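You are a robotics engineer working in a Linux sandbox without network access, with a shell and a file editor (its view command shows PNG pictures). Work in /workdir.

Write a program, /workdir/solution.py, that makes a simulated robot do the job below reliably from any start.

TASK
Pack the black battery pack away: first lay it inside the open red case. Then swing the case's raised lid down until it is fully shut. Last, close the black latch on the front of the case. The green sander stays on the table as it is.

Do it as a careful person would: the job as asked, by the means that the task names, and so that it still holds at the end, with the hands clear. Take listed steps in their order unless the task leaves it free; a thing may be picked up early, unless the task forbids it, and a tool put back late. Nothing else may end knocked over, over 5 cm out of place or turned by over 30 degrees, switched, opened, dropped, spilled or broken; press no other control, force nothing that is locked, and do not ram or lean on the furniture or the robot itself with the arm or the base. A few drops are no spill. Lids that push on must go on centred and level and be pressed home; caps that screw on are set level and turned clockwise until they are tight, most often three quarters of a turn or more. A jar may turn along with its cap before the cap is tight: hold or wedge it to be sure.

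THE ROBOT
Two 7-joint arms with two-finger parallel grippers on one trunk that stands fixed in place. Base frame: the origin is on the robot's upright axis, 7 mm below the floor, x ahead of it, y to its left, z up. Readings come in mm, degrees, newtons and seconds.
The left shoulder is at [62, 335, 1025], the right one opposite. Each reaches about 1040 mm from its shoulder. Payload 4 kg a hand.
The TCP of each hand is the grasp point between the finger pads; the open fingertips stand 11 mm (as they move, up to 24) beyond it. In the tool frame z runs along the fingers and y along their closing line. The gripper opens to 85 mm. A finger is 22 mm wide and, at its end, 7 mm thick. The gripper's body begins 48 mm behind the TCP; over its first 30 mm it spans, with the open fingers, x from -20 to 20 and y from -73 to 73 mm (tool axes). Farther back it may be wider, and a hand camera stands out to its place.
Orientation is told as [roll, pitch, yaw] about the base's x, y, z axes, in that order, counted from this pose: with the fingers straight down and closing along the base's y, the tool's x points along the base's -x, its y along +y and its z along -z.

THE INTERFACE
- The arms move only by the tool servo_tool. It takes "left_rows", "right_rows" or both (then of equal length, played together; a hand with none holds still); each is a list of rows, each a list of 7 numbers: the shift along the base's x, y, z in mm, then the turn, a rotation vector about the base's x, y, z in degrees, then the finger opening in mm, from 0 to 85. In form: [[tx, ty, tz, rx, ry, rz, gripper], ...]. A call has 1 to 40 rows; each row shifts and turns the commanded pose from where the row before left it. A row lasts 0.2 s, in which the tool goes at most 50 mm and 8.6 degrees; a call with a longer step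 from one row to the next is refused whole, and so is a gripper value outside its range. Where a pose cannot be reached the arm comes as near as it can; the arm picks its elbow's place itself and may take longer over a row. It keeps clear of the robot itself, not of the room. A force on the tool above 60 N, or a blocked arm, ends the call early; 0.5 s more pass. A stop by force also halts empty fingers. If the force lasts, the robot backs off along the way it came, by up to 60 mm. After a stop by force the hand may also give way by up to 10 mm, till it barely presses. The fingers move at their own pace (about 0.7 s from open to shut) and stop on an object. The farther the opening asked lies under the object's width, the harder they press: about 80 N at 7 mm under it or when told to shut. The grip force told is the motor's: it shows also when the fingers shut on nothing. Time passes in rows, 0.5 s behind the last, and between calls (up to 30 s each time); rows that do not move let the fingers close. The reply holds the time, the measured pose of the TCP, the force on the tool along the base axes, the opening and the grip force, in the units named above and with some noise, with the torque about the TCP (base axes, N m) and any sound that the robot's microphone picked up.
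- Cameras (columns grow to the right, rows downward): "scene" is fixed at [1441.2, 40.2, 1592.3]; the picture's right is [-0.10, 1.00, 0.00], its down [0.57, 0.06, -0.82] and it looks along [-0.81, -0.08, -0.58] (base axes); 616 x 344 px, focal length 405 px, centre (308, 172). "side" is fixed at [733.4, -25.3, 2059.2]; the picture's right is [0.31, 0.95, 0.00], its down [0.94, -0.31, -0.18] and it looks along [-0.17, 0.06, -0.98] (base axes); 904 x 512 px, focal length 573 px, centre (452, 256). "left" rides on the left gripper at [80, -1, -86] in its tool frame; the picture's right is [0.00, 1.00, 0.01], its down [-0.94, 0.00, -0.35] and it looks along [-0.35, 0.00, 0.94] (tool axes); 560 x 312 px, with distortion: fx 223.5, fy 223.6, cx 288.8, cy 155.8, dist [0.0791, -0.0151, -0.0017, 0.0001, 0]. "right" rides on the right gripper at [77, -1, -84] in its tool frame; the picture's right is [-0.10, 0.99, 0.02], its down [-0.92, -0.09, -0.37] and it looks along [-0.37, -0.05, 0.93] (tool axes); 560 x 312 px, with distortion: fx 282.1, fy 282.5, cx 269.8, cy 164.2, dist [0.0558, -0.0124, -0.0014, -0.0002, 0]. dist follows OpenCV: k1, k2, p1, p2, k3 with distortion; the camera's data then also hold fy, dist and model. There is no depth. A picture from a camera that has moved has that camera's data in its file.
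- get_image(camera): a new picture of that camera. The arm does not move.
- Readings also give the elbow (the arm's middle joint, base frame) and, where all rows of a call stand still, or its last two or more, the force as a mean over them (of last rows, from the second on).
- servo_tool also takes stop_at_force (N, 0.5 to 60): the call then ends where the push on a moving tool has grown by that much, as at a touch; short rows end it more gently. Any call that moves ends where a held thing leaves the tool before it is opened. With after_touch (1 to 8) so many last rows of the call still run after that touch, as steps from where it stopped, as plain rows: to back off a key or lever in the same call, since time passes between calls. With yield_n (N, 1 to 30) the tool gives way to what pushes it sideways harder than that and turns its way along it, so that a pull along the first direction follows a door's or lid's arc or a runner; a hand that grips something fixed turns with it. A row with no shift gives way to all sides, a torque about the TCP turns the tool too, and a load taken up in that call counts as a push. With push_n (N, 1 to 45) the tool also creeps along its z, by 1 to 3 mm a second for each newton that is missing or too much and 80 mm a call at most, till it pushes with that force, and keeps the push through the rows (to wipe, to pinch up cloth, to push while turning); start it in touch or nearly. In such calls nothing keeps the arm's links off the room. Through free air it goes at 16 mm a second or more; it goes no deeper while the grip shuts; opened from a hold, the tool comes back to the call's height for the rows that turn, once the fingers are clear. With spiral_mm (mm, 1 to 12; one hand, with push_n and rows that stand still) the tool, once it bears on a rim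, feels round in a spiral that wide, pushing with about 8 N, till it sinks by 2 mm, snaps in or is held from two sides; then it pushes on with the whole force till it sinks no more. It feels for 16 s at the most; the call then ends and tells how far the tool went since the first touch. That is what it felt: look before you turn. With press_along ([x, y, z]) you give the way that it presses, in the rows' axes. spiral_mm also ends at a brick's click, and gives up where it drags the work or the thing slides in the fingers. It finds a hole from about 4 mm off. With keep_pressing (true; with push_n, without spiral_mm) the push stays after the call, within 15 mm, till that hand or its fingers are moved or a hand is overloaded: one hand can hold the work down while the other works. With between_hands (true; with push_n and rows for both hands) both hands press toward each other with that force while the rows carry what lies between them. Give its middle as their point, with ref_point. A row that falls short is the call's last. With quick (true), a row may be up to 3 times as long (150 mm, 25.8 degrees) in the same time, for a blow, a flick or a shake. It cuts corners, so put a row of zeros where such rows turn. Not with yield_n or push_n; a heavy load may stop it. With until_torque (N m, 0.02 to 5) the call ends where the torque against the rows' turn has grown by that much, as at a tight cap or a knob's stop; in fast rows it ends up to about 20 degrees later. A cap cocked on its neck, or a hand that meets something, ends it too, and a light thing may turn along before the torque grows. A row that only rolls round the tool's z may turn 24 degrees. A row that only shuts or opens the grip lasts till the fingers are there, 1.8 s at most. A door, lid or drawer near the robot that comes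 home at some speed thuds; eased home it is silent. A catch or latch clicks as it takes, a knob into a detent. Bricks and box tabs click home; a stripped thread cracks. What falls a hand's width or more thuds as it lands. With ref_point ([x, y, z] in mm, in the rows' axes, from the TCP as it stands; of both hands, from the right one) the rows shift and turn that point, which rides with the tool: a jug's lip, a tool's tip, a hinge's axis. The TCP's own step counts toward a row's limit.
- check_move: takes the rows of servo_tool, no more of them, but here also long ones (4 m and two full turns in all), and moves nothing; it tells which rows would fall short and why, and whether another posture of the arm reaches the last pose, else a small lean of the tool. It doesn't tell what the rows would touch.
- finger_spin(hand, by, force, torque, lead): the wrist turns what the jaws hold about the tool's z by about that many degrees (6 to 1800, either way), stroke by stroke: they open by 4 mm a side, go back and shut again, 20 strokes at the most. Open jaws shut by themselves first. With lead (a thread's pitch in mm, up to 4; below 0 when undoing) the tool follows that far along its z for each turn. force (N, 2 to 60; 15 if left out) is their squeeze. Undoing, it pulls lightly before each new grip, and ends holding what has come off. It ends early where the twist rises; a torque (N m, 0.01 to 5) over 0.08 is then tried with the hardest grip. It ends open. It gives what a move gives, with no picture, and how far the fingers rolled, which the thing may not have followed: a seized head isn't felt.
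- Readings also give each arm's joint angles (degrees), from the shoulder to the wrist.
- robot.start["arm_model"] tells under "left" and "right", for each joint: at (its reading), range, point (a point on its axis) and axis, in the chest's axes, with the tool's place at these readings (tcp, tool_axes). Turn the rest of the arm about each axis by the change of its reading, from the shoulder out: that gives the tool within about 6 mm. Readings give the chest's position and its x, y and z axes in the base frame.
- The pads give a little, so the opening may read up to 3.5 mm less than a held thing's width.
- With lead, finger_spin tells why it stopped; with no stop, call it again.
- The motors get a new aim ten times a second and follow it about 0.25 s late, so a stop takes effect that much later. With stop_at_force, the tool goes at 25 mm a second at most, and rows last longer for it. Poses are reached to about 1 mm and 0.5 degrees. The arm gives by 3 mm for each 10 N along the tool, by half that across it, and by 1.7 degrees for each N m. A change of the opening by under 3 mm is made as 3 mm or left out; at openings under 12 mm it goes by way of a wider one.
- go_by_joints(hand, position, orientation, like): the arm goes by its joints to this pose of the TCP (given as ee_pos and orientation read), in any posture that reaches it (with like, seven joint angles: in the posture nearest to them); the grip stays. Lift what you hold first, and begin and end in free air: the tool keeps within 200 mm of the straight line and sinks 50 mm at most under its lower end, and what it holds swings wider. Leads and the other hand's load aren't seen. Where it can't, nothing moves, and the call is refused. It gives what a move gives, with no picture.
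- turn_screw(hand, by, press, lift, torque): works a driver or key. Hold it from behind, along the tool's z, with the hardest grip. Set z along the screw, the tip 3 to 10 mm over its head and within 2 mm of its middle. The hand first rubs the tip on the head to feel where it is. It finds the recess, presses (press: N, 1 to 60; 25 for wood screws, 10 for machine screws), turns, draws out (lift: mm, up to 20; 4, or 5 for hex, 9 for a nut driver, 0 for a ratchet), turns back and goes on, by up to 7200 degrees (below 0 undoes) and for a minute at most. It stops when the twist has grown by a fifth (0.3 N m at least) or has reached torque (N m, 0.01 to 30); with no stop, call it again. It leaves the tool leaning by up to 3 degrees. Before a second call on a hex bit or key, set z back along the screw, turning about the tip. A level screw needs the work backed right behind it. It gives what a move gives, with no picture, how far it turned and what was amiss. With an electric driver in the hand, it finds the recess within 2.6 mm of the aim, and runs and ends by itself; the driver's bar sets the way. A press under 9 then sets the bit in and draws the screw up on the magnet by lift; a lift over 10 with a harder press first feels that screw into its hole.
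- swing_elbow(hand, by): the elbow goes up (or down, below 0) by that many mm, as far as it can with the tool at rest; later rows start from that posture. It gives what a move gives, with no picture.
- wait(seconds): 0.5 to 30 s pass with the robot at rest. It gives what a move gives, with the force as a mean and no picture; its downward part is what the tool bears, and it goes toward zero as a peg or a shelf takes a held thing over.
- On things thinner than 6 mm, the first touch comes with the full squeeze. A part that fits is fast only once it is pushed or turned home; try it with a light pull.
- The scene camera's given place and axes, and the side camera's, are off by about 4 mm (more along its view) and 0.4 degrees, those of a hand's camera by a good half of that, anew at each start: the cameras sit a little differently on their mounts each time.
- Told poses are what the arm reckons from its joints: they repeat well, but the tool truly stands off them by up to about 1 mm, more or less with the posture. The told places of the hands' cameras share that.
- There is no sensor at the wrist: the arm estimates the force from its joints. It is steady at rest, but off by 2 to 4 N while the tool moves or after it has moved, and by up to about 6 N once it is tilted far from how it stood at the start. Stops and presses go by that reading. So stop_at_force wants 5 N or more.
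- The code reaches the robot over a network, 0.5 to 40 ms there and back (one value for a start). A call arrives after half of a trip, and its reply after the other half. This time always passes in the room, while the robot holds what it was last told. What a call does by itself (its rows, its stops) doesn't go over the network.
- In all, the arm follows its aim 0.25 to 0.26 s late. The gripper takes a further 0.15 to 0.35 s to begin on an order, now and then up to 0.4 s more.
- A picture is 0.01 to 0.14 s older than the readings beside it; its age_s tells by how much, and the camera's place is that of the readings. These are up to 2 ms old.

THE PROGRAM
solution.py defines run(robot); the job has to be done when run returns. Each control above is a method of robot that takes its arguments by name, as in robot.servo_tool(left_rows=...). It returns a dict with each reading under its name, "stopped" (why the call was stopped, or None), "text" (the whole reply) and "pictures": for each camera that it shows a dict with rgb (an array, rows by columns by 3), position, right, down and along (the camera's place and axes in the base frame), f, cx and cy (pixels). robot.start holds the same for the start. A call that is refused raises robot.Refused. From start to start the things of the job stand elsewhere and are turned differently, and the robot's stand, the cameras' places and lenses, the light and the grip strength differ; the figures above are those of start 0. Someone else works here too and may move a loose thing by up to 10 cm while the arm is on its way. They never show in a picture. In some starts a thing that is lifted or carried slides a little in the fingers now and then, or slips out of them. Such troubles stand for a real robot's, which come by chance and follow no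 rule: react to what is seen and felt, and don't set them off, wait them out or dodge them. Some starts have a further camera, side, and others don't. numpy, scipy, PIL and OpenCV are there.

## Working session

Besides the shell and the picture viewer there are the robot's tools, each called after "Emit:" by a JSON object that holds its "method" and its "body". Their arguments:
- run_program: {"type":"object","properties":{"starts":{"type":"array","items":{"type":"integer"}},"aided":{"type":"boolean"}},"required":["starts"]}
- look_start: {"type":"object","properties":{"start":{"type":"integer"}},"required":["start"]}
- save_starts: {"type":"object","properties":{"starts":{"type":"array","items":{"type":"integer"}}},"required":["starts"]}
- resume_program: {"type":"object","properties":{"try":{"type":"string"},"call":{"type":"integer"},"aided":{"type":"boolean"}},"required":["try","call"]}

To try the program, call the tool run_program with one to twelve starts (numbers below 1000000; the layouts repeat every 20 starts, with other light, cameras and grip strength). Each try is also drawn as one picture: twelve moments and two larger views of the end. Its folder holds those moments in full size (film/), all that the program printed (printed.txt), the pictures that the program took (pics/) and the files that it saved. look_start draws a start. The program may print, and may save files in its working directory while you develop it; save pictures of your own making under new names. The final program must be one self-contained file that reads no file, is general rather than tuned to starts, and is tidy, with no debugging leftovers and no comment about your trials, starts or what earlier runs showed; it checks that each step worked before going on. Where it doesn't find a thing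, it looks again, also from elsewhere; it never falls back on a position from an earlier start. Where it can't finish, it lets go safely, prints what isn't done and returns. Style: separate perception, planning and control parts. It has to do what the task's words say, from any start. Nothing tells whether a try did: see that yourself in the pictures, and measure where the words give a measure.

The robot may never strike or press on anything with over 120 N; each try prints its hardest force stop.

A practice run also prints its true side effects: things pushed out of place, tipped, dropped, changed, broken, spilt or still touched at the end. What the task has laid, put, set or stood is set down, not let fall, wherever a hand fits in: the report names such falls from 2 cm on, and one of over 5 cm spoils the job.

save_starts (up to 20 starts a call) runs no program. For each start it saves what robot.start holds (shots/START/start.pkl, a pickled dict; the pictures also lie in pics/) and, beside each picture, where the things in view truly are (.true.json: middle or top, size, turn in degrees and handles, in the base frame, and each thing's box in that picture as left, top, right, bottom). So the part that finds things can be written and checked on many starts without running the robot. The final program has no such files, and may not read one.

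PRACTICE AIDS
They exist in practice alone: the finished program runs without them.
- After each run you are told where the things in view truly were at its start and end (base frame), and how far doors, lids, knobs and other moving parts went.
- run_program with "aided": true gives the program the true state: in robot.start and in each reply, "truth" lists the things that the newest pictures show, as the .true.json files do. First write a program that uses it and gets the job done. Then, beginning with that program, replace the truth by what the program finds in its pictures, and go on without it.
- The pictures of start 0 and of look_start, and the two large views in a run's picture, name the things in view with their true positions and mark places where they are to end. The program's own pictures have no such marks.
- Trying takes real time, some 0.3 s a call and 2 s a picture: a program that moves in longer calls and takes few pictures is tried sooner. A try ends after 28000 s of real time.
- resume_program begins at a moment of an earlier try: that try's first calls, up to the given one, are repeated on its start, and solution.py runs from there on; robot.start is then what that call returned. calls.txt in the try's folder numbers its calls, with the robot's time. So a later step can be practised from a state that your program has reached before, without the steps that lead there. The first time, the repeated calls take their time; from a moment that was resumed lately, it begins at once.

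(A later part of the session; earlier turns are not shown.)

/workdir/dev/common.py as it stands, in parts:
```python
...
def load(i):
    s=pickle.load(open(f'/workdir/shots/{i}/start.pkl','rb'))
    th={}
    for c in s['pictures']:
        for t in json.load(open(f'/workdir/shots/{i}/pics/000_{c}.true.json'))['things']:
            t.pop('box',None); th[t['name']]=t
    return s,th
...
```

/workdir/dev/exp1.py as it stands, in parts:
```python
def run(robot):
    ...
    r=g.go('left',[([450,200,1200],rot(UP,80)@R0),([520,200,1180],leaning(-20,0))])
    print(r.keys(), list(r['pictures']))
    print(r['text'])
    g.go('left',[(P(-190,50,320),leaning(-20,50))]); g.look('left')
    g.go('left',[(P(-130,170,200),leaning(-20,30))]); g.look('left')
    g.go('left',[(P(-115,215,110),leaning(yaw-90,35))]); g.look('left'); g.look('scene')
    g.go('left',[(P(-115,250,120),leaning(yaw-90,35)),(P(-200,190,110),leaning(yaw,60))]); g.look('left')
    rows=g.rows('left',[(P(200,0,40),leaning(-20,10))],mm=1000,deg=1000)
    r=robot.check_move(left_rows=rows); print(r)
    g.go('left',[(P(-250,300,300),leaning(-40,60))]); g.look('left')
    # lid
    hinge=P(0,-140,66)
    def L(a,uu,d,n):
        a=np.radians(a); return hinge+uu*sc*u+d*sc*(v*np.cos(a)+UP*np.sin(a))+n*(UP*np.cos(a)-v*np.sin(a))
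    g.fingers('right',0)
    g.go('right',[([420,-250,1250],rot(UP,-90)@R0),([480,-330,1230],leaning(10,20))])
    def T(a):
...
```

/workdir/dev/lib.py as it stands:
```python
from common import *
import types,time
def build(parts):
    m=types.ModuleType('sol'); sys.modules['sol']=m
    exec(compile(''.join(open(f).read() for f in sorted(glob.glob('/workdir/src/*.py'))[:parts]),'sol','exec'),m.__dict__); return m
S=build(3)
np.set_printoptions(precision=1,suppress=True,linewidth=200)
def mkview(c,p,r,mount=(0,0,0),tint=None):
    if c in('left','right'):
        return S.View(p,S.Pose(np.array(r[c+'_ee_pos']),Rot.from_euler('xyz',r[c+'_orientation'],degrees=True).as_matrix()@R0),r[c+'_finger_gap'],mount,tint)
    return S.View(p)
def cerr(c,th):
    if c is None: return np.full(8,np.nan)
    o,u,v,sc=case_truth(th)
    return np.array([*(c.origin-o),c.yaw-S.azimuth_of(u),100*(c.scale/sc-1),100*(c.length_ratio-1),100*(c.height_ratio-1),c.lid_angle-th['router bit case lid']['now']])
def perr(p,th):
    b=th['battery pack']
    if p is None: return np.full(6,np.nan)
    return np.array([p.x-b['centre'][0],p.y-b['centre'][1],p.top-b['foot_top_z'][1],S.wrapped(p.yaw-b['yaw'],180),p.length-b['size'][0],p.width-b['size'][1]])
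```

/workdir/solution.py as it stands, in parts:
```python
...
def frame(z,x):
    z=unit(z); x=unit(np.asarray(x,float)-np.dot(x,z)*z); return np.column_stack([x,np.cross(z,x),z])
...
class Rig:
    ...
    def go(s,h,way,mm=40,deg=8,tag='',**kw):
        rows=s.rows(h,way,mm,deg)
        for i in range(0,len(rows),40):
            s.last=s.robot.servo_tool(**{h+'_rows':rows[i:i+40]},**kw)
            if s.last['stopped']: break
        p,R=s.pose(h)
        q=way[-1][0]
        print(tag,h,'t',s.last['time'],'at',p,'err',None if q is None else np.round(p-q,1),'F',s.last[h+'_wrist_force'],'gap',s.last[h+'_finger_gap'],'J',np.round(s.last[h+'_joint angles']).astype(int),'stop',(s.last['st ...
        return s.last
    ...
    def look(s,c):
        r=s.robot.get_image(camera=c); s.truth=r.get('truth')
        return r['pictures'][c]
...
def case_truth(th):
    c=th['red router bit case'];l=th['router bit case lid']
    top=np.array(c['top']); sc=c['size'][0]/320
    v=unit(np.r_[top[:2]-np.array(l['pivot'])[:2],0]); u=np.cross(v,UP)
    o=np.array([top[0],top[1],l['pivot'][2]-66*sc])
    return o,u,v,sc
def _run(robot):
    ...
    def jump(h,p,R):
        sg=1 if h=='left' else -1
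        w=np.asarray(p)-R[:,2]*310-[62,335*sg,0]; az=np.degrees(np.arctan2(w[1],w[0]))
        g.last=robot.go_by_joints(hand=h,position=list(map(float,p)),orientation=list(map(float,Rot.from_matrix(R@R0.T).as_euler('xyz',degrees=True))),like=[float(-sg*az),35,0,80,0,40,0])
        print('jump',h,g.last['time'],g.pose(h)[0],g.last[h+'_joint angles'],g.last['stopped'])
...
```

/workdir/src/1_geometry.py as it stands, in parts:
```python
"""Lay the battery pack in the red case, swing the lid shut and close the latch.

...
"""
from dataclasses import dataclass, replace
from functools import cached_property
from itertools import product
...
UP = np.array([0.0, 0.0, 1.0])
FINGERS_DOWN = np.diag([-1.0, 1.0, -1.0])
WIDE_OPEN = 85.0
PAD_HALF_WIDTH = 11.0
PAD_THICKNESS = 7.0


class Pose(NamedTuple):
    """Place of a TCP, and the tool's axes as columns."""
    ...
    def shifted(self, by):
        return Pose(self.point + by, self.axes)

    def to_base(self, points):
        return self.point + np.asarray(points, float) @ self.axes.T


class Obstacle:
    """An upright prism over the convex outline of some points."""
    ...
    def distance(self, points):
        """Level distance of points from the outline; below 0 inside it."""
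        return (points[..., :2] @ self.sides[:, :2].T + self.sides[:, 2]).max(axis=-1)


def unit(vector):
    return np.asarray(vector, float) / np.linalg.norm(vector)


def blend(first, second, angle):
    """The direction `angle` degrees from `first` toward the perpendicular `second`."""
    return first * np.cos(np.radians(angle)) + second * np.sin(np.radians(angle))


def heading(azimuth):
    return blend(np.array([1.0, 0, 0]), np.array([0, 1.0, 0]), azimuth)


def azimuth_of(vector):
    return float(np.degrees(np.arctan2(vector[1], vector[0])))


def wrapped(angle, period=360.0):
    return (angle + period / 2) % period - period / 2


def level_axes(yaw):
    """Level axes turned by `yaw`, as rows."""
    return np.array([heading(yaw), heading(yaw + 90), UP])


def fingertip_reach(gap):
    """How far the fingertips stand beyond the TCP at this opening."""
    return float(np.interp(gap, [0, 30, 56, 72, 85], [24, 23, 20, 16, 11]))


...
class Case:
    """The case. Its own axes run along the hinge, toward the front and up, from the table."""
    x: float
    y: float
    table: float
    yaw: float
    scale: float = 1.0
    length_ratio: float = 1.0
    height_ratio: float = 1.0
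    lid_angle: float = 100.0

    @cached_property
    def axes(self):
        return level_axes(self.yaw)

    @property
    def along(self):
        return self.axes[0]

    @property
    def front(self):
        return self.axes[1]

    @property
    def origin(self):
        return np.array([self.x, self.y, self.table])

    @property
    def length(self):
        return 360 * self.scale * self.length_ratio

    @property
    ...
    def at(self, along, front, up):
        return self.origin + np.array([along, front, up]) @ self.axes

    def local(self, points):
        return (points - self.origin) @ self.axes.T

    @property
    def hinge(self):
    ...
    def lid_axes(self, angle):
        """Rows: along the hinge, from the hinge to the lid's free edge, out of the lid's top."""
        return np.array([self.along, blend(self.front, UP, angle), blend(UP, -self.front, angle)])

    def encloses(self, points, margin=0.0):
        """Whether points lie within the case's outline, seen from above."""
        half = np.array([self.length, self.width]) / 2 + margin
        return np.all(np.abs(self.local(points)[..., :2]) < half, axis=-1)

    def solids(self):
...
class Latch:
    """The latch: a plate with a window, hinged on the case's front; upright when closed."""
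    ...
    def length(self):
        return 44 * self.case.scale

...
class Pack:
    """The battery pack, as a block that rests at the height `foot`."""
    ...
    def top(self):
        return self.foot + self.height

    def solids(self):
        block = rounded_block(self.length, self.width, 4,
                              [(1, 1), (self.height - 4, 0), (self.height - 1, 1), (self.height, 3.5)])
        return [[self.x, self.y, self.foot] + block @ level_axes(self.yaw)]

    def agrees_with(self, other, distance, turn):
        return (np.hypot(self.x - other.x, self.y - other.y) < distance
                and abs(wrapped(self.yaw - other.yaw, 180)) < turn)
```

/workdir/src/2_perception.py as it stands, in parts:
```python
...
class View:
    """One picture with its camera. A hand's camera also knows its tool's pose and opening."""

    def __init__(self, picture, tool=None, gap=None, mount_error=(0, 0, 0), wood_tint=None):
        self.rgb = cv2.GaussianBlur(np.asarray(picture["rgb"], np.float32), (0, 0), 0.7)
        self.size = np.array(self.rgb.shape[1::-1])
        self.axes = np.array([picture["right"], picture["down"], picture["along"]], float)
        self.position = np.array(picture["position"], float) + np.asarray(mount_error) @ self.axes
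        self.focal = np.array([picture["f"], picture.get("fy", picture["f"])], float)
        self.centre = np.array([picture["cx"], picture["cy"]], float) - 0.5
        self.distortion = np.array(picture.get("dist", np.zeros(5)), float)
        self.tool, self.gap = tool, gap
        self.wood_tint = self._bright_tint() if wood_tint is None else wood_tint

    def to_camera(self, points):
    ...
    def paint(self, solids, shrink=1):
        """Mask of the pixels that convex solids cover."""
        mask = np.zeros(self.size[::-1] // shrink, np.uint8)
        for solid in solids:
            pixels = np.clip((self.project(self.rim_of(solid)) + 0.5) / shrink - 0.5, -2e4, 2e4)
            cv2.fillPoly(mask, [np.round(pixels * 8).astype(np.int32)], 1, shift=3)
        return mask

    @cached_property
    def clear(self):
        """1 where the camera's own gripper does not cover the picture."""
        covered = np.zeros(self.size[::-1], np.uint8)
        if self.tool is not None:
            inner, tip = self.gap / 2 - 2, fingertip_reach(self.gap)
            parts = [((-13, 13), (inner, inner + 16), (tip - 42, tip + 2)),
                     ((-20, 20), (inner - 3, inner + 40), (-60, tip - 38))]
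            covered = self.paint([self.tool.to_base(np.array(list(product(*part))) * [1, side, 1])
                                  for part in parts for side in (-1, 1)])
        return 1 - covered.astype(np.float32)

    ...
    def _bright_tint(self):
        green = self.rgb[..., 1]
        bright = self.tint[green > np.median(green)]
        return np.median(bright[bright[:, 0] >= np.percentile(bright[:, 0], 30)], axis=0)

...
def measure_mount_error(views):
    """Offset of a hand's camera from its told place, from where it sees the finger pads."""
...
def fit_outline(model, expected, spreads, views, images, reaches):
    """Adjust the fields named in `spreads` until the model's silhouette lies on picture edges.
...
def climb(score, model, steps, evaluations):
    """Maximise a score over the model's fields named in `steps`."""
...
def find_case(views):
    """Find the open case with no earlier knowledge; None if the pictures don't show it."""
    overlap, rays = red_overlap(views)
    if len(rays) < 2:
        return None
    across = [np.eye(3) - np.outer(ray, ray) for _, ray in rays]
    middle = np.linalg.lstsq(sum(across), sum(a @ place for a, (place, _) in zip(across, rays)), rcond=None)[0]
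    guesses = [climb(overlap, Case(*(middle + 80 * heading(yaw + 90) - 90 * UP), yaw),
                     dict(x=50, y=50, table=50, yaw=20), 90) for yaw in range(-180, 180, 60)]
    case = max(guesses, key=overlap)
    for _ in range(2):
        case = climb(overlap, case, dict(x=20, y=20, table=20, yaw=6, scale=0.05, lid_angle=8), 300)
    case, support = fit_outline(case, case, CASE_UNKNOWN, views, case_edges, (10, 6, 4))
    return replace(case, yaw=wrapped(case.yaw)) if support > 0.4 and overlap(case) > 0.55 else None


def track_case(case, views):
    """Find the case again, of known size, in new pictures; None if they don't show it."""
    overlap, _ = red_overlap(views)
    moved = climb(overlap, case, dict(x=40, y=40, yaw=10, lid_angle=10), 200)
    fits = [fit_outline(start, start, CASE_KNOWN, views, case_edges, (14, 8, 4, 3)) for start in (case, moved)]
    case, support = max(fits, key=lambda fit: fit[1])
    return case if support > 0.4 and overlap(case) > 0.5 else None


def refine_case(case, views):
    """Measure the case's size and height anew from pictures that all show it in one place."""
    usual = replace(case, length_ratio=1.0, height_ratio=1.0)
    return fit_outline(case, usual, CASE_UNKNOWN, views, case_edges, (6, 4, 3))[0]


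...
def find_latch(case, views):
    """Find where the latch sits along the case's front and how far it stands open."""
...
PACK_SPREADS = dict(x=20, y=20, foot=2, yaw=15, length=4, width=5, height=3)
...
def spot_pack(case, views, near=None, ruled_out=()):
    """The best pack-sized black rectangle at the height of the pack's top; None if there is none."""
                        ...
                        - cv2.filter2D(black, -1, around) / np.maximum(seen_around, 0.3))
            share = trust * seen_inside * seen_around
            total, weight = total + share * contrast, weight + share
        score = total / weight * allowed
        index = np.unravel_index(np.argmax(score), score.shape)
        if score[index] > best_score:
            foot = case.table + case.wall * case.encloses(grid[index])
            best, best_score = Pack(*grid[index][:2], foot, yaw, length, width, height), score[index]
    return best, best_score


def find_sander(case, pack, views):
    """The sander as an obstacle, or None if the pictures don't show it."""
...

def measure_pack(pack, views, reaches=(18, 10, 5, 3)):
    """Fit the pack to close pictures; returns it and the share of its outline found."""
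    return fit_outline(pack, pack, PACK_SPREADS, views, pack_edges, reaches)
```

View /workdir/dev/m.png

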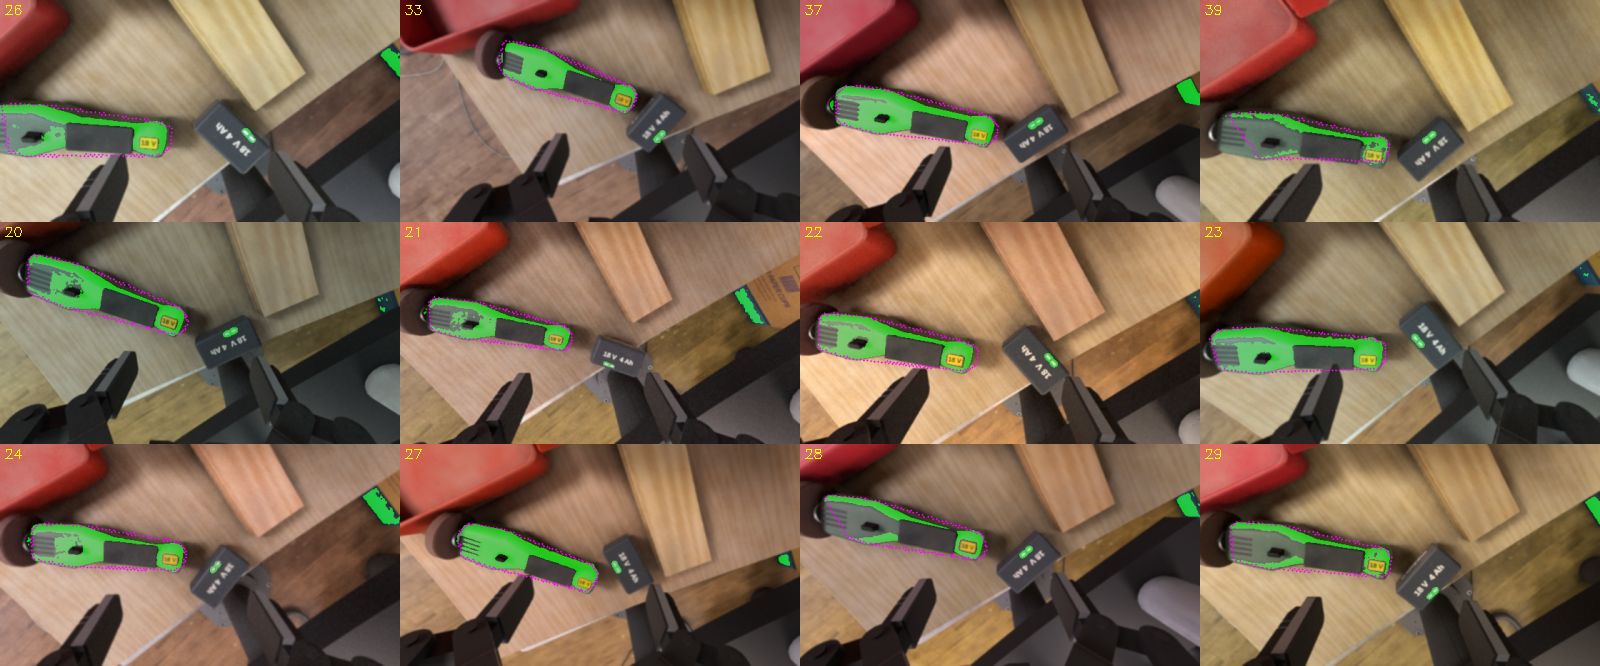

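```bash
cd /workdir && python - <<'E'
g=open('src/1_geometry.py').read()
g=g.replace('''PAD_HALF_WIDTH = 11.0
PAD_THICKNESS = 7.0
''','''FINGER_HALF_WIDTH = 11.0
FINGER_THICKNESS = 7.0
LEFT_SHOULDER = np.array([62.0, 335.0, 1025.0])
WRIST_TO_TCP = 310.0
''')
g=g.replace('''    """The case. Its own axes run along the hinge, toward the front and up, from the table."""''','''    """The case. Its own axes run along the hinge (away from the robot), to the front and up."""''')
g=g.replace('''    @cached_property
    def axes(self):
        return level_axes(self.yaw)
''','''    @property
    def side(self):
        """1 if the front faces the robot's left, -1 if it faces its right."""
        return 1 if abs(wrapped(self.yaw)) < 90 else -1

    @cached_property
    def axes(self):
        return level_axes(self.yaw) * [[self.side], [1], [1]]
''')
g=g.replace('''    def local(self, points):
        return (points - self.origin) @ self.axes.T

''','''    def bearing(self, turn):
        """The azimuth `turn` degrees from the hinge's direction toward the front."""
        return azimuth_of(blend(self.along, self.front, turn))

''')
g=g.replace('''        return np.all(np.abs(self.local(points)[..., :2]) < half, axis=-1)
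''','''        return np.all(np.abs((points - self.origin) @ self.axes[:2].T) < half, axis=-1)

    def distance_to(self, other):
        """The farthest that any corner stands from the same corner of the other case."""
        return np.linalg.norm(np.vstack(self.solids()) - np.vstack(other.solids()), axis=1).max()
''')
open('src/1_geometry.py','w').write(g)
p=open('src/2_perception.py').read()
p=p.replace('''    """One picture with its camera. A hand's camera also knows its tool's pose and opening."""
''','''    """One picture with its camera. A hand's camera also knows its tool's pose and opening.

    Colours are judged against the tint of the wood in the picture, or against the given
    `wood_tint` where the red case fills too much of it.
    """
''')
p=p.replace('''        self.wood_tint = self._bright_tint() if wood_tint is None else wood_tint
''','''        mostly_wood = np.mean(self.rgb[..., 0] > 1.8 * self.rgb[..., 1]) < 0.15
        self.wood_tint = self._bright_tint() if wood_tint is None or mostly_wood else wood_tint
''')
p=p.replace('''    moved = climb(overlap, case, dict(x=40, y=40, yaw=10, lid_angle=10), 200)
''','''    case = max((replace(case, lid_angle=angle) for angle in (case.lid_angle, 0, 30, 60, 90)), key=overlap)
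    moved = climb(overlap, case, dict(x=40, y=40, yaw=10, lid_angle=10), 200)
''')
p=p.replace("    return best, best_score\n","    return best\n")
p=p.replace('''def measure_pack(pack, views, reaches=(18, 10, 5, 3)):
    """Fit the pack to close pictures; returns it and the share of its outline found."""
    return fit_outline(pack, pack, PACK_SPREADS, views, pack_edges, reaches)
''','''def measure_pack(pack, view):
    """Fit the pack to a close picture; None if its outline isn't about where it is expected."""
    pack, support = fit_outline(pack, pack, PACK_SPREADS, [view], pack_edges, (18, 10, 5, 3))
    return pack if support > 0.4 else None


def find_pack_near(case, view, place):
    """The pack, measured in a close picture of the given place; None if it isn't there."""
    pack = spot_pack(case, [view], near=place)
    return pack and measure_pack(pack, view)


def shows_pack(view, pack):
    """Whether the picture is black where it should show the pack, and not all around it."""
    inside = view.paint(pack.solids())
    around = view.paint(replace(pack, length=pack.length + 50, width=pack.width + 16).solids()) - inside
    share_inside, share_around = ((view.black * view.clear * mask).sum() / ((view.clear * mask).sum() + 1)
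                                  for mask in (inside, around == 1))
    return share_inside > 0.5 and share_inside > share_around + 0.2
''')
open('src/2_perception.py','w').write(p)
E
cat > src/3_planning.py <<'E'
# ======================================================================================
# Planning
# ======================================================================================

GRASP_TILT = 25.0
LEAST_OVERLAP = 14.0
CAGE_OPENING = 80.0


def tool_axes(fingers, camera_side):
    z = unit(fingers)
    x = unit(camera_side - (camera_side @ z) * z)
    return np.column_stack([x, np.cross(z, x), z])


def leaning(azimuth, tilt):
    """Tool axes with the fingers tilted from straight down toward an azimuth, camera on top."""
    return tool_axes(blend(-UP, heading(azimuth), tilt), blend(heading(azimuth), UP, tilt))


def with_fingertips_at(point, axes):
    """The pose that puts the tips of the shut fingers on a point."""
    return Pose(point - fingertip_reach(0) * axes[:, 2], axes)


def azimuth_from_shoulder(point, side):
    return azimuth_of(point - LEFT_SHOULDER * [1, side, 1])


def elbow_up_posture(pose, side):
    """Joint angles near the elbow-up posture that reaches a pose."""
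    wrist = pose.point - WRIST_TO_TCP * pose.axes[:, 2]
    return [-side * azimuth_from_shoulder(wrist, side), 35, 0, 80, 0, 40, 0]


def parking_path(side):
    """Swings an arm out to its own side, high over the table."""
    return [Pose(np.array([420, side * 330, 1270]), leaning(180 + side * 35, 0)),
            Pose(np.array([400, side * 500, 1250]), leaning(180 + side * 60, 0))]


# ---- Where to look from ----

def room_viewpoints(side):
    return [Pose(np.array([520, side * 260, 1300]), leaning(side * turn, tilt))
            for turn, tilt in ((-15, 55), (10, 45))]


def high_viewpoint(case):
    return Pose(case.at(-case.length / 2 - 20, 90, 400 * case.scale), leaning(case.bearing(-20), 45))


def open_case_viewpoint(case):
    return Pose(case.at(-case.length / 2 - 40, -20, 300 * case.scale), leaning(case.bearing(-15), 50))


def shut_case_viewpoint(case):
    return Pose(case.at(-case.length / 2 - 20, case.width / 2 + 110, 190), leaning(case.bearing(-50), 65))


def table_viewpoint(case, place):
    """Shows a place on the table and its neighbourhood from above."""
    azimuth = azimuth_from_shoulder(place, case.side) + 15 * case.side
    point = np.append(place[:2], case.table + 215)
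    if case.encloses(point, margin=120):
        return Pose(point - 50 * heading(azimuth) - 30 * UP, leaning(azimuth - 15 * case.side, 30))
    return Pose(point + 60 * heading(azimuth + 60 * case.side), leaning(azimuth, 15))


def search_places(case):
    """Places to look over for the pack: in the case, and between it and the robot."""
    near_end = -case.length / 2
    return [case.at(near_end + along, front, 0)
            for along, front in ((-130, -40), (90, 20), (-200, 100), (-270, -130), (-270, -330))]


# ---- Moving the pack ----

class Grasp(NamedTuple):
    pack: Pack
    pose: Pose
    opening: float

    @property
    def azimuth(self):
        return azimuth_of(self.pose.axes[:, 2])

    def above(self, clearance):
        """The pose over the grasp whose TCP is `clearance` above the pack's top."""
        return self.pose.shifted((self.pack.top + clearance - self.pose.point[2]) * UP)

    @property
    def overlap(self):
        """How far down the pack's sides the shut fingers reach."""
        corner = self.pose.to_base([-FINGER_HALF_WIDTH, 0, fingertip_reach(self.pack.width)])
        return self.pack.top - corner[2]


def lid_obstacle(case):
    lid = case.solids()[1]
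    return Obstacle(lid, lid[:, 2].max())


def wall_obstacles(case):
    corners = np.array([[1, 1], [-1, 1], [-1, -1], [1, -1], [1, 1]])
    half = np.array([case.length, case.width]) / 2
    return [Obstacle([case.at(*(corner * (half - inset)), 0) for corner in ends for inset in (0, case.wall)],
                     case.table + case.rim) for ends in zip(corners, corners[1:])]


def hand_points(gap):
    """Points on the fingers' outsides and the gripper's underside, in the tool frame."""
    inner, tip = gap / 2, fingertip_reach(gap)
    profile = [(FINGER_HALF_WIDTH, inner, tip), (FINGER_HALF_WIDTH, inner + FINGER_THICKNESS, tip),
               (FINGER_HALF_WIDTH, inner + 11, tip - 22), (14, inner + 30, tip - 40), (20, 73, -48), (20, 0, -48)]
    dense = np.vstack([np.linspace(first, second, 8) for first, second in zip(profile, profile[1:])])
    return np.vstack([dense * [x, y, 1] for x in np.linspace(-1, 1, 5) for y in (-1, 1)])


def plan_grasp(pack, azimuth, spare, obstacles, blocked):
    """A grasp across the pack's width, as deep and as central as its neighbours allow.

    The fingers lean along the pack, the way nearer to `azimuth`, and open `spare` wider than
    the pack. Places in `blocked`, where the hand has met something, are shunned.
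    """
    azimuth += wrapped(pack.yaw - azimuth, 180)
    opening = min(pack.width + spare, WIDE_OPEN)
    options = []
    for offset in np.linspace(-0.28, 0.28, 15) * pack.length:
        pose = Pose(pack.centre + 8 * UP + offset * heading(azimuth), leaning(azimuth, GRASP_TILT))
        points = pose.to_base(hand_points(opening))
        rise = max(np.max(obstacle.top + 2 - points[:, 2], where=obstacle.distance(points) < 1, initial=0)
                   for obstacle in obstacles)
        shunned = sum(max(0, 40 - np.linalg.norm((pose.point - place)[:2])) for place in blocked)
        limit = Grasp(pack, pose, opening).overlap - LEAST_OVERLAP - 5
        options.append((rise + 0.35 * abs(offset) + shunned, pose.shifted(min(rise, limit) * UP)))
    return Grasp(pack, min(options, key=lambda option: option[0])[1], opening)


def lies_inside(pack, case):
    return bool(case.encloses(pack.solids()[0]).all())


def way_round_lid(case, start, goal):
    """A path over the table to the goal, with a detour if the raised lid is in the way."""
    line = np.linspace(start.point, goal.point, 20)
    distances = lid_obstacle(case).distance(line)
    if distances.min() > min(110, distances[0] - 5, distances[-1] - 5):
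        return [goal]
    return [Pose(case.at(-case.length / 2 - 130, 0, line[:, 2].max() - case.table), goal.axes), goal]


def resting_pose(case, grasp):
    """The hand's pose when the held pack rests on the case's floor, within easy reach."""
    spot = case.at(-0.22 * case.length, 0.12 * case.width, case.wall)
    azimuth = azimuth_from_shoulder(spot, case.side)
    off_centre = (grasp.pose.point - grasp.pack.centre) @ heading(grasp.azimuth)
    point = spot + off_centre / 2 * heading(azimuth) + (grasp.pose.point[2] - grasp.pack.foot) * UP
    return Pose(point, leaning(azimuth, GRASP_TILT))


def at_carrying_height(case, grasp, pose):
    """The pose raised until the held pack passes well over the case's rim."""
    height = case.table + case.rim + 30 + grasp.pose.point[2] - grasp.pack.foot
    return Pose(np.append(pose.point[:2], height), pose.axes)


def carrying_waypoint(case, start, goal, sander):
    """A pose on a short way that keeps off the lid and, where it can, beside the sander."""
    span = goal.point - start.point
    points = np.array([start.point + share * span + aside * np.cross(UP, span)
                       for share in np.linspace(0.3, 0.7, 9) for aside in np.linspace(-0.4, 0.4, 33)])
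    legs = np.stack([np.linspace(start.point, points, 15), np.linspace(points, goal.point, 15)])
    toll = 1 + 0.5 * np.maximum(105 - lid_obstacle(case).distance(legs), 0)
    if sander is not None:
        toll += 0.05 * np.clip(55 - sander.distance(legs), 0, 45)
    lengths = np.linalg.norm(legs[:, -1] - legs[:, 0], axis=-1)
    return Pose(points[np.argmin((toll.mean(axis=1) * lengths).sum(axis=0))], goal.axes)


# ---- Shutting the lid ----

def astride_lid(case, angle):
    """The open fingers on both sides of the lid's near edge, so that it cannot fall."""
    along, outward, normal = case.lid_axes(angle)
    fingers = blend(blend(along, -outward, 20), -normal, np.interp(angle, [0, 105], [18, -5]))
    axes = tool_axes(fingers, blend(outward, along, 20))
    across = axes[:, 1] * np.sign(axes[:, 1] @ normal)
    edge = case.hinge - case.length / 2 * along + 0.84 * case.width * outward
    return Pose(edge + (CAGE_OPENING / 2 - 12) * across + 8 * fingers, axes)


def lid_swing(case):
    """The path that brings the lid down until it is only ajar."""
    return [astride_lid(case, angle) for angle in np.linspace(case.lid_angle, 12, 22)[1:]]


def finger_on_rim(case):
    """The pose in which the lower finger's tip, with the lid on it, lies on the case's rim."""
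    axes = lid_swing(case)[-1].axes
    across = axes[:, 1] * np.sign(axes[2, 1])
    rim = case.at(-case.length / 2, 0.34 * case.width, case.rim)
    return Pose(rim + (CAGE_OPENING / 2 + FINGER_THICKNESS) * across - 5 * axes[:, 2], axes)


def on_lid_top(case):
    """Shut fingertips on the top of the shut lid, near its front."""
    point = case.at(-0.36 * case.length, 0.33 * case.width, case.rim + case.lid_depth + 7)
    return with_fingertips_at(point, leaning(case.bearing(-35), 40))


# ---- Closing the latch ----

def at_latch(latch, out, up, pitch):
    """Shut fingertips in front of and above the latch's pivot, by shares of the latch's length."""
    case = latch.case
    point = latch.pivot + latch.length * (out * case.front + up * UP) + 4 * case.front
    return with_fingertips_at(point, leaning(case.bearing(-55), 90 - pitch))


def latch_viewpoints(case):
    """Poses that show the case's front, from its near end on."""
    return [at_latch(Latch(case, share * case.length, 0), out, up, pitch)
            for share, out, up, pitch in ((-0.32, 2.3, 0.7, 20), (-0.32, 2.3, 2.2, 35), (-0.1, 2.6, 2.2, 30))]


class LatchStroke(NamedTuple):
    """Poses that reach under the latch, flip it up, and press its free end home."""
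    ready: Pose
    under: Pose
    lift: list
    beyond_home: Pose


def plan_latch_stroke(latch):
    lift = [at_latch(latch, 0.68, 0.68, 20), at_latch(latch, 1.0, 0.8, 15), at_latch(latch, 0.8, 0.92, 10)]
    return LatchStroke(at_latch(latch, 1.6, -0.43, 20), at_latch(latch, 0.68, -0.4, 20), lift,
                       at_latch(latch, -0.9, 0.92, 10))


def brace_pose(latch):
    """The other hand's fingertips just behind the case, in line with the push on the latch."""
    case = latch.case
    point = case.at(latch.offset, -case.width / 2 - 9, case.rim + 0.6 * case.lid_depth)
    return with_fingertips_at(point, leaning(case.bearing(45), 45))


E
cat > src/4_control.py <<'E'
# ======================================================================================
# Control
# ======================================================================================

FREE_STEP, CAREFUL_STEP, FEELING_STEP = 30.0, 12.0, 2.0
MAX_TURN = 8.0
MAX_ROWS = 40


class Unfinished(Exception):
    """A step of the job cannot be completed."""


class Outcome(Enum):
    ARRIVED = auto()
    SHORT = auto()
    TOUCHED = auto()
    LOST_HOLD = auto()


class Arm:
    """One arm with its gripper."""

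    def __init__(self, rig, name, side):
        self.rig, self.name, self.side = rig, name, side
        self.opening = WIDE_OPEN

    @property
    def pose(self):
        readings = self.rig.readings
        turn = Rotation.from_euler("xyz", readings[f"{self.name}_orientation"], degrees=True)
        return Pose(np.array(readings[f"{self.name}_ee_pos"], float), turn.as_matrix() @ FINGERS_DOWN)

    @property
    def gap(self):
        return self.rig.readings[f"{self.name}_finger_gap"]

    def _rows(self, path, step, turn):
        rows = []
        for start, goal in zip([self.pose, *path], path):
            shift, twist = start.step_to(goal)
            count = int(max(np.linalg.norm(shift) / step, np.linalg.norm(twist) / turn)) + 1
            rows += [[*map(float, shift / count), *map(float, twist / count), float(self.opening)]] * count
        return rows

    def _play(self, rows, **options):
        for first in range(0, len(rows), MAX_ROWS):
            stopped = self.rig.call("servo_tool", **{f"{self.name}_rows": rows[first:first + MAX_ROWS]},
                                    **options)["stopped"]
            if stopped:
                return Outcome.LOST_HOLD if "left the tool" in stopped else Outcome.TOUCHED
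        return None

    def move(self, *path, step=FREE_STEP, **options):
        """Follow straight lines through the poses, `step` mm a row, and tell how it ended."""
        for remaining in (path, path[-1:]):
            outcome = self._play(self._rows(remaining, step, MAX_TURN), **options)
            if outcome:
                return outcome
            shift, twist = self.pose.step_to(path[-1])
            if np.linalg.norm(shift) < 6 and np.linalg.norm(twist) < 4:
                return Outcome.ARRIVED
        return Outcome.SHORT

    def travel(self, *path, **options):
        """Move through what should be free air."""
        if self.move(*path, **options) is Outcome.TOUCHED:
            raise Unfinished(f"the {self.name} hand met something on its way")

    def reposture(self, pose):
        """Go to a pose high in free air, ending in the elbow-up posture."""
        orientation = Rotation.from_matrix(pose.axes @ FINGERS_DOWN).as_euler("xyz", degrees=True)
        if self.rig.call("go_by_joints", hand=self.name, position=[float(x) for x in pose.point],
                         orientation=orientation.tolist(), like=elbow_up_posture(pose, self.side))["stopped"]:
            raise Unfinished(f"the {self.name} arm was stopped on its way")

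    def reaches(self, *path):
        reply = self.rig.call("check_move", **{f"{self.name}_rows": self._rows(path, 200, 30)})
        return f"{self.name} hand would fall short" not in reply

    def set_fingers(self, opening):
        self.opening = opening
        self._play([[0, 0, 0, 0, 0, 0, float(opening)]])


class Rig:
    """The robot: its arms, its cameras, its latest readings and what it has heard."""

    def __init__(self, robot):
        self.robot = robot
        self.readings = dict(robot.start)
        self.arms = {name: Arm(self, name, side) for name, side in (("left", 1), ("right", -1))}
        self.cameras = list(robot.start["pictures"])
        self.fixed_cameras = [name for name in self.cameras if name not in self.arms]
        self.mount_errors, self.wood_tints = {}, {}
        self.clicks = 0

    def call(self, control, **arguments):
        reply = getattr(self.robot, control)(**arguments)
        self.readings.update(reply)
        self.clicks += "click" in str(reply.get("heard"))
        return reply

    def _view(self, camera, picture):
        known = {"wood_tint": self.wood_tints.get(camera)}
        if camera in self.arms:
            known.update(tool=self.arms[camera].pose, gap=self.arms[camera].gap)
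            if camera not in self.mount_errors:
                self.mount_errors[camera] = measure_mount_error([View(picture, **known)])
            known.update(mount_error=self.mount_errors[camera])
        view = View(picture, **known)
        self.wood_tints[camera] = view.wood_tint
        return view

    def first_views(self):
        return [self._view(camera, picture) for camera, picture in self.robot.start["pictures"].items()]

    def look(self, *cameras):
        return [self._view(camera, self.call("get_image", camera=camera)["pictures"][camera]) for camera in cameras]


class Job:
    """The steps of the job. The hand on the side of the case's front works; the other helps."""

    def __init__(self, robot):
        self.rig = Rig(robot)
        self.worker, self.helper = self.rig.arms.values()
        self.case = self.sander = self.pack_place = self.held = None
        self.bracing = False

    def look(self):
        return self.rig.look(self.worker.name)[0]

    # ---- Finding things ----

    def survey(self):
        """Find the case and the pack, and give the working arm room."""
        views = self.rig.first_views()
        self.case = find_case(views)
        if self.case is None:
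            views = self.search_for_case()
            self.choose_hands()
            self.helper.reposture(parking_path(self.helper.side)[-1])
        else:
            self.choose_hands()
            self.helper.travel(*parking_path(self.helper.side))
        self.worker.reposture(high_viewpoint(self.case))
        views += self.rig.look(self.worker.name, self.helper.name)
        self.case = refine_case(self.case, views)
        pack = spot_pack(self.case, views)
        self.pack_place = pack.centre if pack else None

    def choose_hands(self):
        self.worker, self.helper = sorted(self.rig.arms.values(), key=lambda arm: arm.side != self.case.side)

    def search_for_case(self):
        """Look over the room from further poses; returns the views that show the case."""
        arms = list(self.rig.arms.values())
        for poses in zip(*(room_viewpoints(arm.side) for arm in arms)):
            for arm, pose in zip(arms, poses):
                arm.reposture(pose)
            views = self.rig.look(*self.rig.cameras)
            self.case = find_case(views)
            if self.case:
                return views
        raise Unfinished("the red case was not found")

    def update_case(self, earlier_views=()):
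        """Look at the case again; returns how far it stands from where it was believed to be."""
        views = [*earlier_views, self.look()]
        case = track_case(self.case, views) or track_case(self.case, views + self.rig.look(*self.rig.fixed_cameras))
        if case is None:
            raise Unfinished("the red case is no longer seen")
        moved, self.case, self.case_view = case.distance_to(self.case), case, views[-1]
        return moved

    def notice_moved_case(self):
        """A coarse look by the fixed cameras, for when the hand's camera has no good view."""
        case = track_case(self.case, self.rig.look(*self.rig.fixed_cameras))
        if case and np.linalg.norm(case.origin - self.case.origin) > 25:
            self.case = case

    def likely_pack_places(self):
        """Where the pack was last, where the fixed cameras see its like, then all round."""
        tried = []
        if self.pack_place is not None:
            yield self.pack_place
        for place in search_places(self.case):
            pack = spot_pack(self.case, self.rig.look(*self.rig.cameras), ruled_out=tried)
            if pack and self.worker.reaches(table_viewpoint(self.case, pack.centre)):
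                tried.append(pack.centre)
                yield pack.centre
            yield place

    def locate_pack(self):
        """Find the pack and the sander in a picture from above."""
        self.worker.opening = WIDE_OPEN
        for place in self.likely_pack_places():
            viewpoint = table_viewpoint(self.case, place)
            if lid_obstacle(self.case).distance(viewpoint.point) < 90:
                continue
            self.worker.travel(*way_round_lid(self.case, self.worker.pose, viewpoint))
            view = self.look()
            pack = find_pack_near(self.case, view, place)
            if pack:
                self.sander = find_sander(self.case, pack, [view]) or self.sander
                self.pack_place = pack.centre
                return pack
        raise Unfinished("the battery pack was not found")

    # ---- Step 1: the pack ----

    def stow_pack(self):
        blocked = []
        for spare in (12, 12, 12, 20, 8, 20, 12, 28):
            pack = self.locate_pack()
            grasp = self.hover_over(pack, spare, blocked)
            if grasp and self.take(grasp, blocked):
                if self.carry_into_case() and self.pack_lies_in_case():
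                    return
            elif lies_inside(pack, self.case) and lies_inside(self.locate_pack(), self.case):
                return
        raise Unfinished("the battery pack could not be carried into the case")

    def hover_over(self, pack, spare, blocked):
        """Bring the open hand over the pack, following it until a look from there confirms it."""
        azimuth = azimuth_from_shoulder(pack.centre, self.worker.side)
        obstacles = wall_obstacles(self.case) + ([self.sander] if self.sander else [])
        for _ in range(6):
            grasp = plan_grasp(pack, azimuth, spare, obstacles, blocked)
            hover, azimuth = grasp.above(55), grasp.azimuth
            if lid_obstacle(self.case).distance(hover.point) < 75 or not self.worker.reaches(hover, grasp.pose):
                return None
            self.worker.opening = grasp.opening
            if self.worker.pose.point[2] > hover.point[2] + 50:
                self.worker.travel(grasp.above(95))
            self.worker.travel(hover, step=CAREFUL_STEP)
            seen = find_pack_near(self.case, self.look(), pack.centre)
            if seen is None:
                return None
            self.pack_place = seen.centre
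            if seen.agrees_with(pack, distance=6, turn=4):
                return plan_grasp(seen, azimuth, spare, obstacles, blocked)
            pack = seen
        return None

    def take(self, grasp, blocked):
        """Go down astride the pack and grip it; on failure the hand comes back up, empty."""
        hand = self.worker
        hand.opening = grasp.opening
        hand.move(grasp.above(35), step=CAREFUL_STEP)
        outcome = hand.move(grasp.pose, step=5, stop_at_force=8)
        if outcome is Outcome.TOUCHED:
            hand.move(hand.pose.shifted(3 * UP))
        reached = grasp._replace(pose=hand.pose)
        if shows_pack(self.look(), grasp.pack):
            if reached.overlap < LEAST_OVERLAP:
                blocked.append(grasp.pose.point)
            else:
                hand.set_fingers(0)
                if abs(hand.gap - grasp.pack.width) < 16:
                    self.held = grasp._replace(pose=hand.pose)
                    return True
                hand.set_fingers(grasp.opening)
        hand.move(reached.above(70), step=CAREFUL_STEP)
        return False

    def carry(self, *path, **options):
        """Move with the pack in hand; False if it has slipped out."""
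        outcome = self.worker.move(*path, **options)
        if outcome is Outcome.LOST_HOLD or self.worker.gap < self.held.pack.width / 2:
            self.pack_place, self.held = self.worker.pose.point, None
            self.worker.set_fingers(WIDE_OPEN)
            self.worker.travel(self.worker.pose.shifted(60 * UP), step=CAREFUL_STEP)
            return False
        if outcome is Outcome.TOUCHED:
            raise Unfinished("the battery pack met something on its way")
        return True

    def carry_into_case(self):
        """Lift the pack, carry it over and set it down; False if it slipped out on the way."""
        grasp = self.held
        lifted = at_carrying_height(self.case, grasp, grasp.pose)
        goal = at_carrying_height(self.case, grasp, resting_pose(self.case, grasp))
        if not (self.carry(lifted, step=20) and self.carry(carrying_waypoint(self.case, lifted, goal, self.sander))):
            return False
        self.notice_moved_case()
        rest = resting_pose(self.case, grasp)
        if not (self.carry(at_carrying_height(self.case, grasp, rest), step=20)
                and self.carry(rest.shifted(30 * UP), step=CAREFUL_STEP)):
            return False
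        self.set_down(rest.shifted(-15 * UP))
        return True

    def set_down(self, lowest):
        """Lower the pack until it is borne, let go of it and lift the hand away."""
        hand = self.worker
        hand.move(lowest, step=3, stop_at_force=8)
        if hand.pose.point[2] > lowest.point[2] + 22:
            hand.move(lowest, step=FEELING_STEP, stop_at_force=16)
        opening, self.pack_place, self.held = min(self.held.pack.width + 18, WIDE_OPEN), hand.pose.point, None
        hand.set_fingers(opening)
        hand.travel(hand.pose.shifted(70 * UP), step=CAREFUL_STEP)

    def pack_lies_in_case(self):
        return lies_inside(self.locate_pack(), self.case)

    # ---- Step 2: the lid ----

    def shut_lid(self):
        for tolerance in (1.8, 2.5, 2.5):
            if self.case.lid_angle > 20:
                self.swing_lid()
            else:
                self.press_lid()
            self.worker.opening = WIDE_OPEN
            self.worker.travel(shut_case_viewpoint(self.case))
            self.update_case()
            if self.case.lid_angle < tolerance:
                return
        raise Unfinished(f"the lid stays open by {self.case.lid_angle:.0f} degrees")

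    def swing_lid(self):
        """Guide the lid down between the open fingers, then draw the lower one out from under it."""
        hand = self.worker
        hand.travel(open_case_viewpoint(self.case))
        self.update_case()
        hand.opening = CAGE_OPENING
        for _ in range(4):
            hand.travel(astride_lid(self.case, self.case.lid_angle).withdrawn(100))
            if self.update_case() < 15:
                break
        case = self.case
        astride = astride_lid(case, case.lid_angle)
        hand.travel(astride.withdrawn(40), step=CAREFUL_STEP)
        if (hand.move(astride, step=5, stop_at_force=8) is not Outcome.ARRIVED
                or hand.move(*lid_swing(case)) is not Outcome.ARRIVED):
            hand.travel(hand.pose.withdrawn(70), step=CAREFUL_STEP)
            return
        on_rim = finger_on_rim(case)
        hand.move(on_rim.shifted(15 * UP), step=8)
        hand.move(on_rim.shifted(-8 * UP), step=FEELING_STEP, stop_at_force=6)
        low = hand.pose.shifted(-5 * UP)
        hand.move(low.shifted(-9 * case.along), low.shifted(-24 * case.along), step=FEELING_STEP)
        hand.travel(low.shifted(35 * UP - 50 * case.along), step=CAREFUL_STEP)

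    def press_lid(self):
        hand, shut = self.worker, on_lid_top(self.case)
        above = shut.shifted((30 + self.case.width * np.sin(np.radians(self.case.lid_angle))) * UP)
        hand.opening = 0
        hand.travel(above)
        hand.move(shut.shifted(-15 * UP), step=4, stop_at_force=35)
        hand.travel(above, step=CAREFUL_STEP)

    # ---- Step 3: the latch ----

    def close_latch(self):
        latch = self.locate_latch()
        for _ in range(3):
            self.brace(latch)
            clicked = self.work_latch(latch)
            self.stop_bracing()
            latch = self.locate_latch()
            if clicked and latch.angle < 15:
                if self.case.lid_angle > 2.5:
                    raise Unfinished("the lid has come ajar")
                return
        raise Unfinished("the latch did not click shut")

    def locate_latch(self):
        self.worker.opening = WIDE_OPEN
        for viewpoint in latch_viewpoints(self.case):
            self.worker.travel(viewpoint, step=20)
            self.update_case()
            latch = find_latch(self.case, [self.case_view])
            if latch:
                return latch
        raise Unfinished("the latch was not found")

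    def brace(self, latch):
        """Back the loose case with the other hand, so that the push on the latch can't shift it."""
        pose, back = brace_pose(latch), -self.case.front
        self.helper.opening = 0
        self.helper.reposture(pose.shifted(250 * UP + 25 * back))
        self.bracing = True
        self.helper.travel(pose.shifted(70 * UP + 25 * back))
        self.helper.travel(pose.shifted(20 * back), step=CAREFUL_STEP)
        if self.helper.move(pose, step=FEELING_STEP, stop_at_force=6) is Outcome.SHORT:
            raise Unfinished("the back of the case is out of reach")

    def stop_bracing(self):
        self.bracing = False
        behind = self.helper.pose.shifted(-20 * self.case.front)
        self.helper.move(behind, behind.shifted(120 * UP), step=20)

    def work_latch(self, latch):
        """Flip the latch up and press it, harder each time, until it clicks."""
        hand, stroke, clicks = self.worker, plan_latch_stroke(latch), self.rig.clicks
        hand.set_fingers(0)
        hand.travel(stroke.ready, step=CAREFUL_STEP)
        hand.move(stroke.under, step=5, stop_at_force=10)
        hand.move(*stroke.lift, step=6)
        for force in (14, 28, 45):
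            hand.move(stroke.beyond_home, step=2.2, stop_at_force=force)
            hand.move(stroke.lift[-1], step=6)
            if self.rig.clicks > clicks:
                return True
        return False

    # ---- Giving up ----

    def let_go(self):
        """Set down what is held and draw both hands clear."""
        hand = self.worker
        if self.held:
            self.set_down(hand.pose.shifted((self.held.pose.point[2] - 15 - hand.pose.point[2]) * UP))
        hand.move(hand.pose.withdrawn(50), step=5, stop_at_force=15)
        if self.bracing:
            self.stop_bracing()


def run(robot):
    job = Job(robot)
    steps = [(job.stow_pack, "lay the battery pack in the case"),
             (job.shut_lid, "shut the lid"),
             (job.close_latch, "close the latch")]
    try:
        job.survey()
        while steps:
            steps[0][0]()
            steps.pop(0)
    except (Unfinished, robot.Refused) as reason:
        with suppress(Unfinished, robot.Refused):
            job.let_go()
        print(f"Stopped: {reason}. Not done: {'; '.join(name for _, name in steps)}.")
    else:
        print("The battery pack is in the case, the lid is shut and the latch is closed.")
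E
python - <<'E'
g=open('/workdir/src/1_geometry.py').read()
g=g.replace("from dataclasses import dataclass, replace\n","from contextlib import suppress\nfrom dataclasses import dataclass, replace\nfrom enum import Enum, auto\n")
g=g.replace('''    def to_base(self, points):''','''    def withdrawn(self, distance):
        return self.shifted(-distance * self.axes[:, 2])

    def step_to(self, other):
        """The shift and the rotation vector that lead to the other pose."""
        return other.point - self.point, Rotation.from_matrix(other.axes @ self.axes.T).as_rotvec(degrees=True)

    def to_base(self, points):''')
open('/workdir/src/1_geometry.py','w').write(g)
E
cat > dev/shim.py <<'E'


# ---- dev shim ----
import pickle as _pk, sys as _sys
np.set_printoptions(precision=1, suppress=True, linewidth=200)
_LOG = []; _DATA = []; _TH = {}
def _log(*a):
    open('log.txt', 'a').write(' '.join(str(x) for x in a) + '\n')
def _fmt(x):
    if isinstance(x, (Case, Pack)): return type(x).__name__ + str(np.array([getattr(x, f) * (100 if f in ('scale', 'length_ratio', 'height_ratio') else 1) for f in x.__dataclass_fields__]))
    if isinstance(x, Latch): return f'Latch {x.offset:.1f} {x.angle:.1f} {x.pivot}'
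    if isinstance(x, Grasp): return f'Grasp {x.pose.point} az {x.azimuth:.0f} off {(x.pose.point - x.pack.centre) @ heading(x.azimuth):.0f} overlap {x.overlap:.0f} open {x.opening:.0f}'
    return str(x)[:60]
def _wrapf(name):
    f = globals()[name]
    def w(*a, **k):
        r = f(*a, **k); _log('  *', name, _fmt(r)); return r
    globals()[name] = w
for _n in 'find_case refine_case track_case spot_pack measure_pack shows_pack find_latch plan_grasp measure_mount_error'.split(): _wrapf(_n)
def _where():
    f = _sys._getframe(2); names = []
    while f:
        if isinstance(f.f_locals.get('self'), Job) and f.f_code.co_name not in ('look', 'w', '<listcomp>'): names.append(f.f_code.co_name)
        f = f.f_back
    return '<'.join(names[:2])
_call = Rig.call
def _call2(self, control, **a):
    r = _call(self, control, **a)
    for t in r.get('truth') or []: _TH[t['name']] = t
    if control == 'get_image':
        _DATA.append((_where(), a['camera'], r['pictures'][a['camera']], dict(_TH), {k: v for k, v in self.readings.items() if k not in ('pictures', 'truth', 'text')}))
        _log('  pic', len(_DATA) - 1, a['camera'], _where())
    elif control == 'check_move':
        _log('  check', [k for k in r if 'short' in k])
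    else:
        h = a.get('hand') or ('left' if 'left_rows' in a else 'right')
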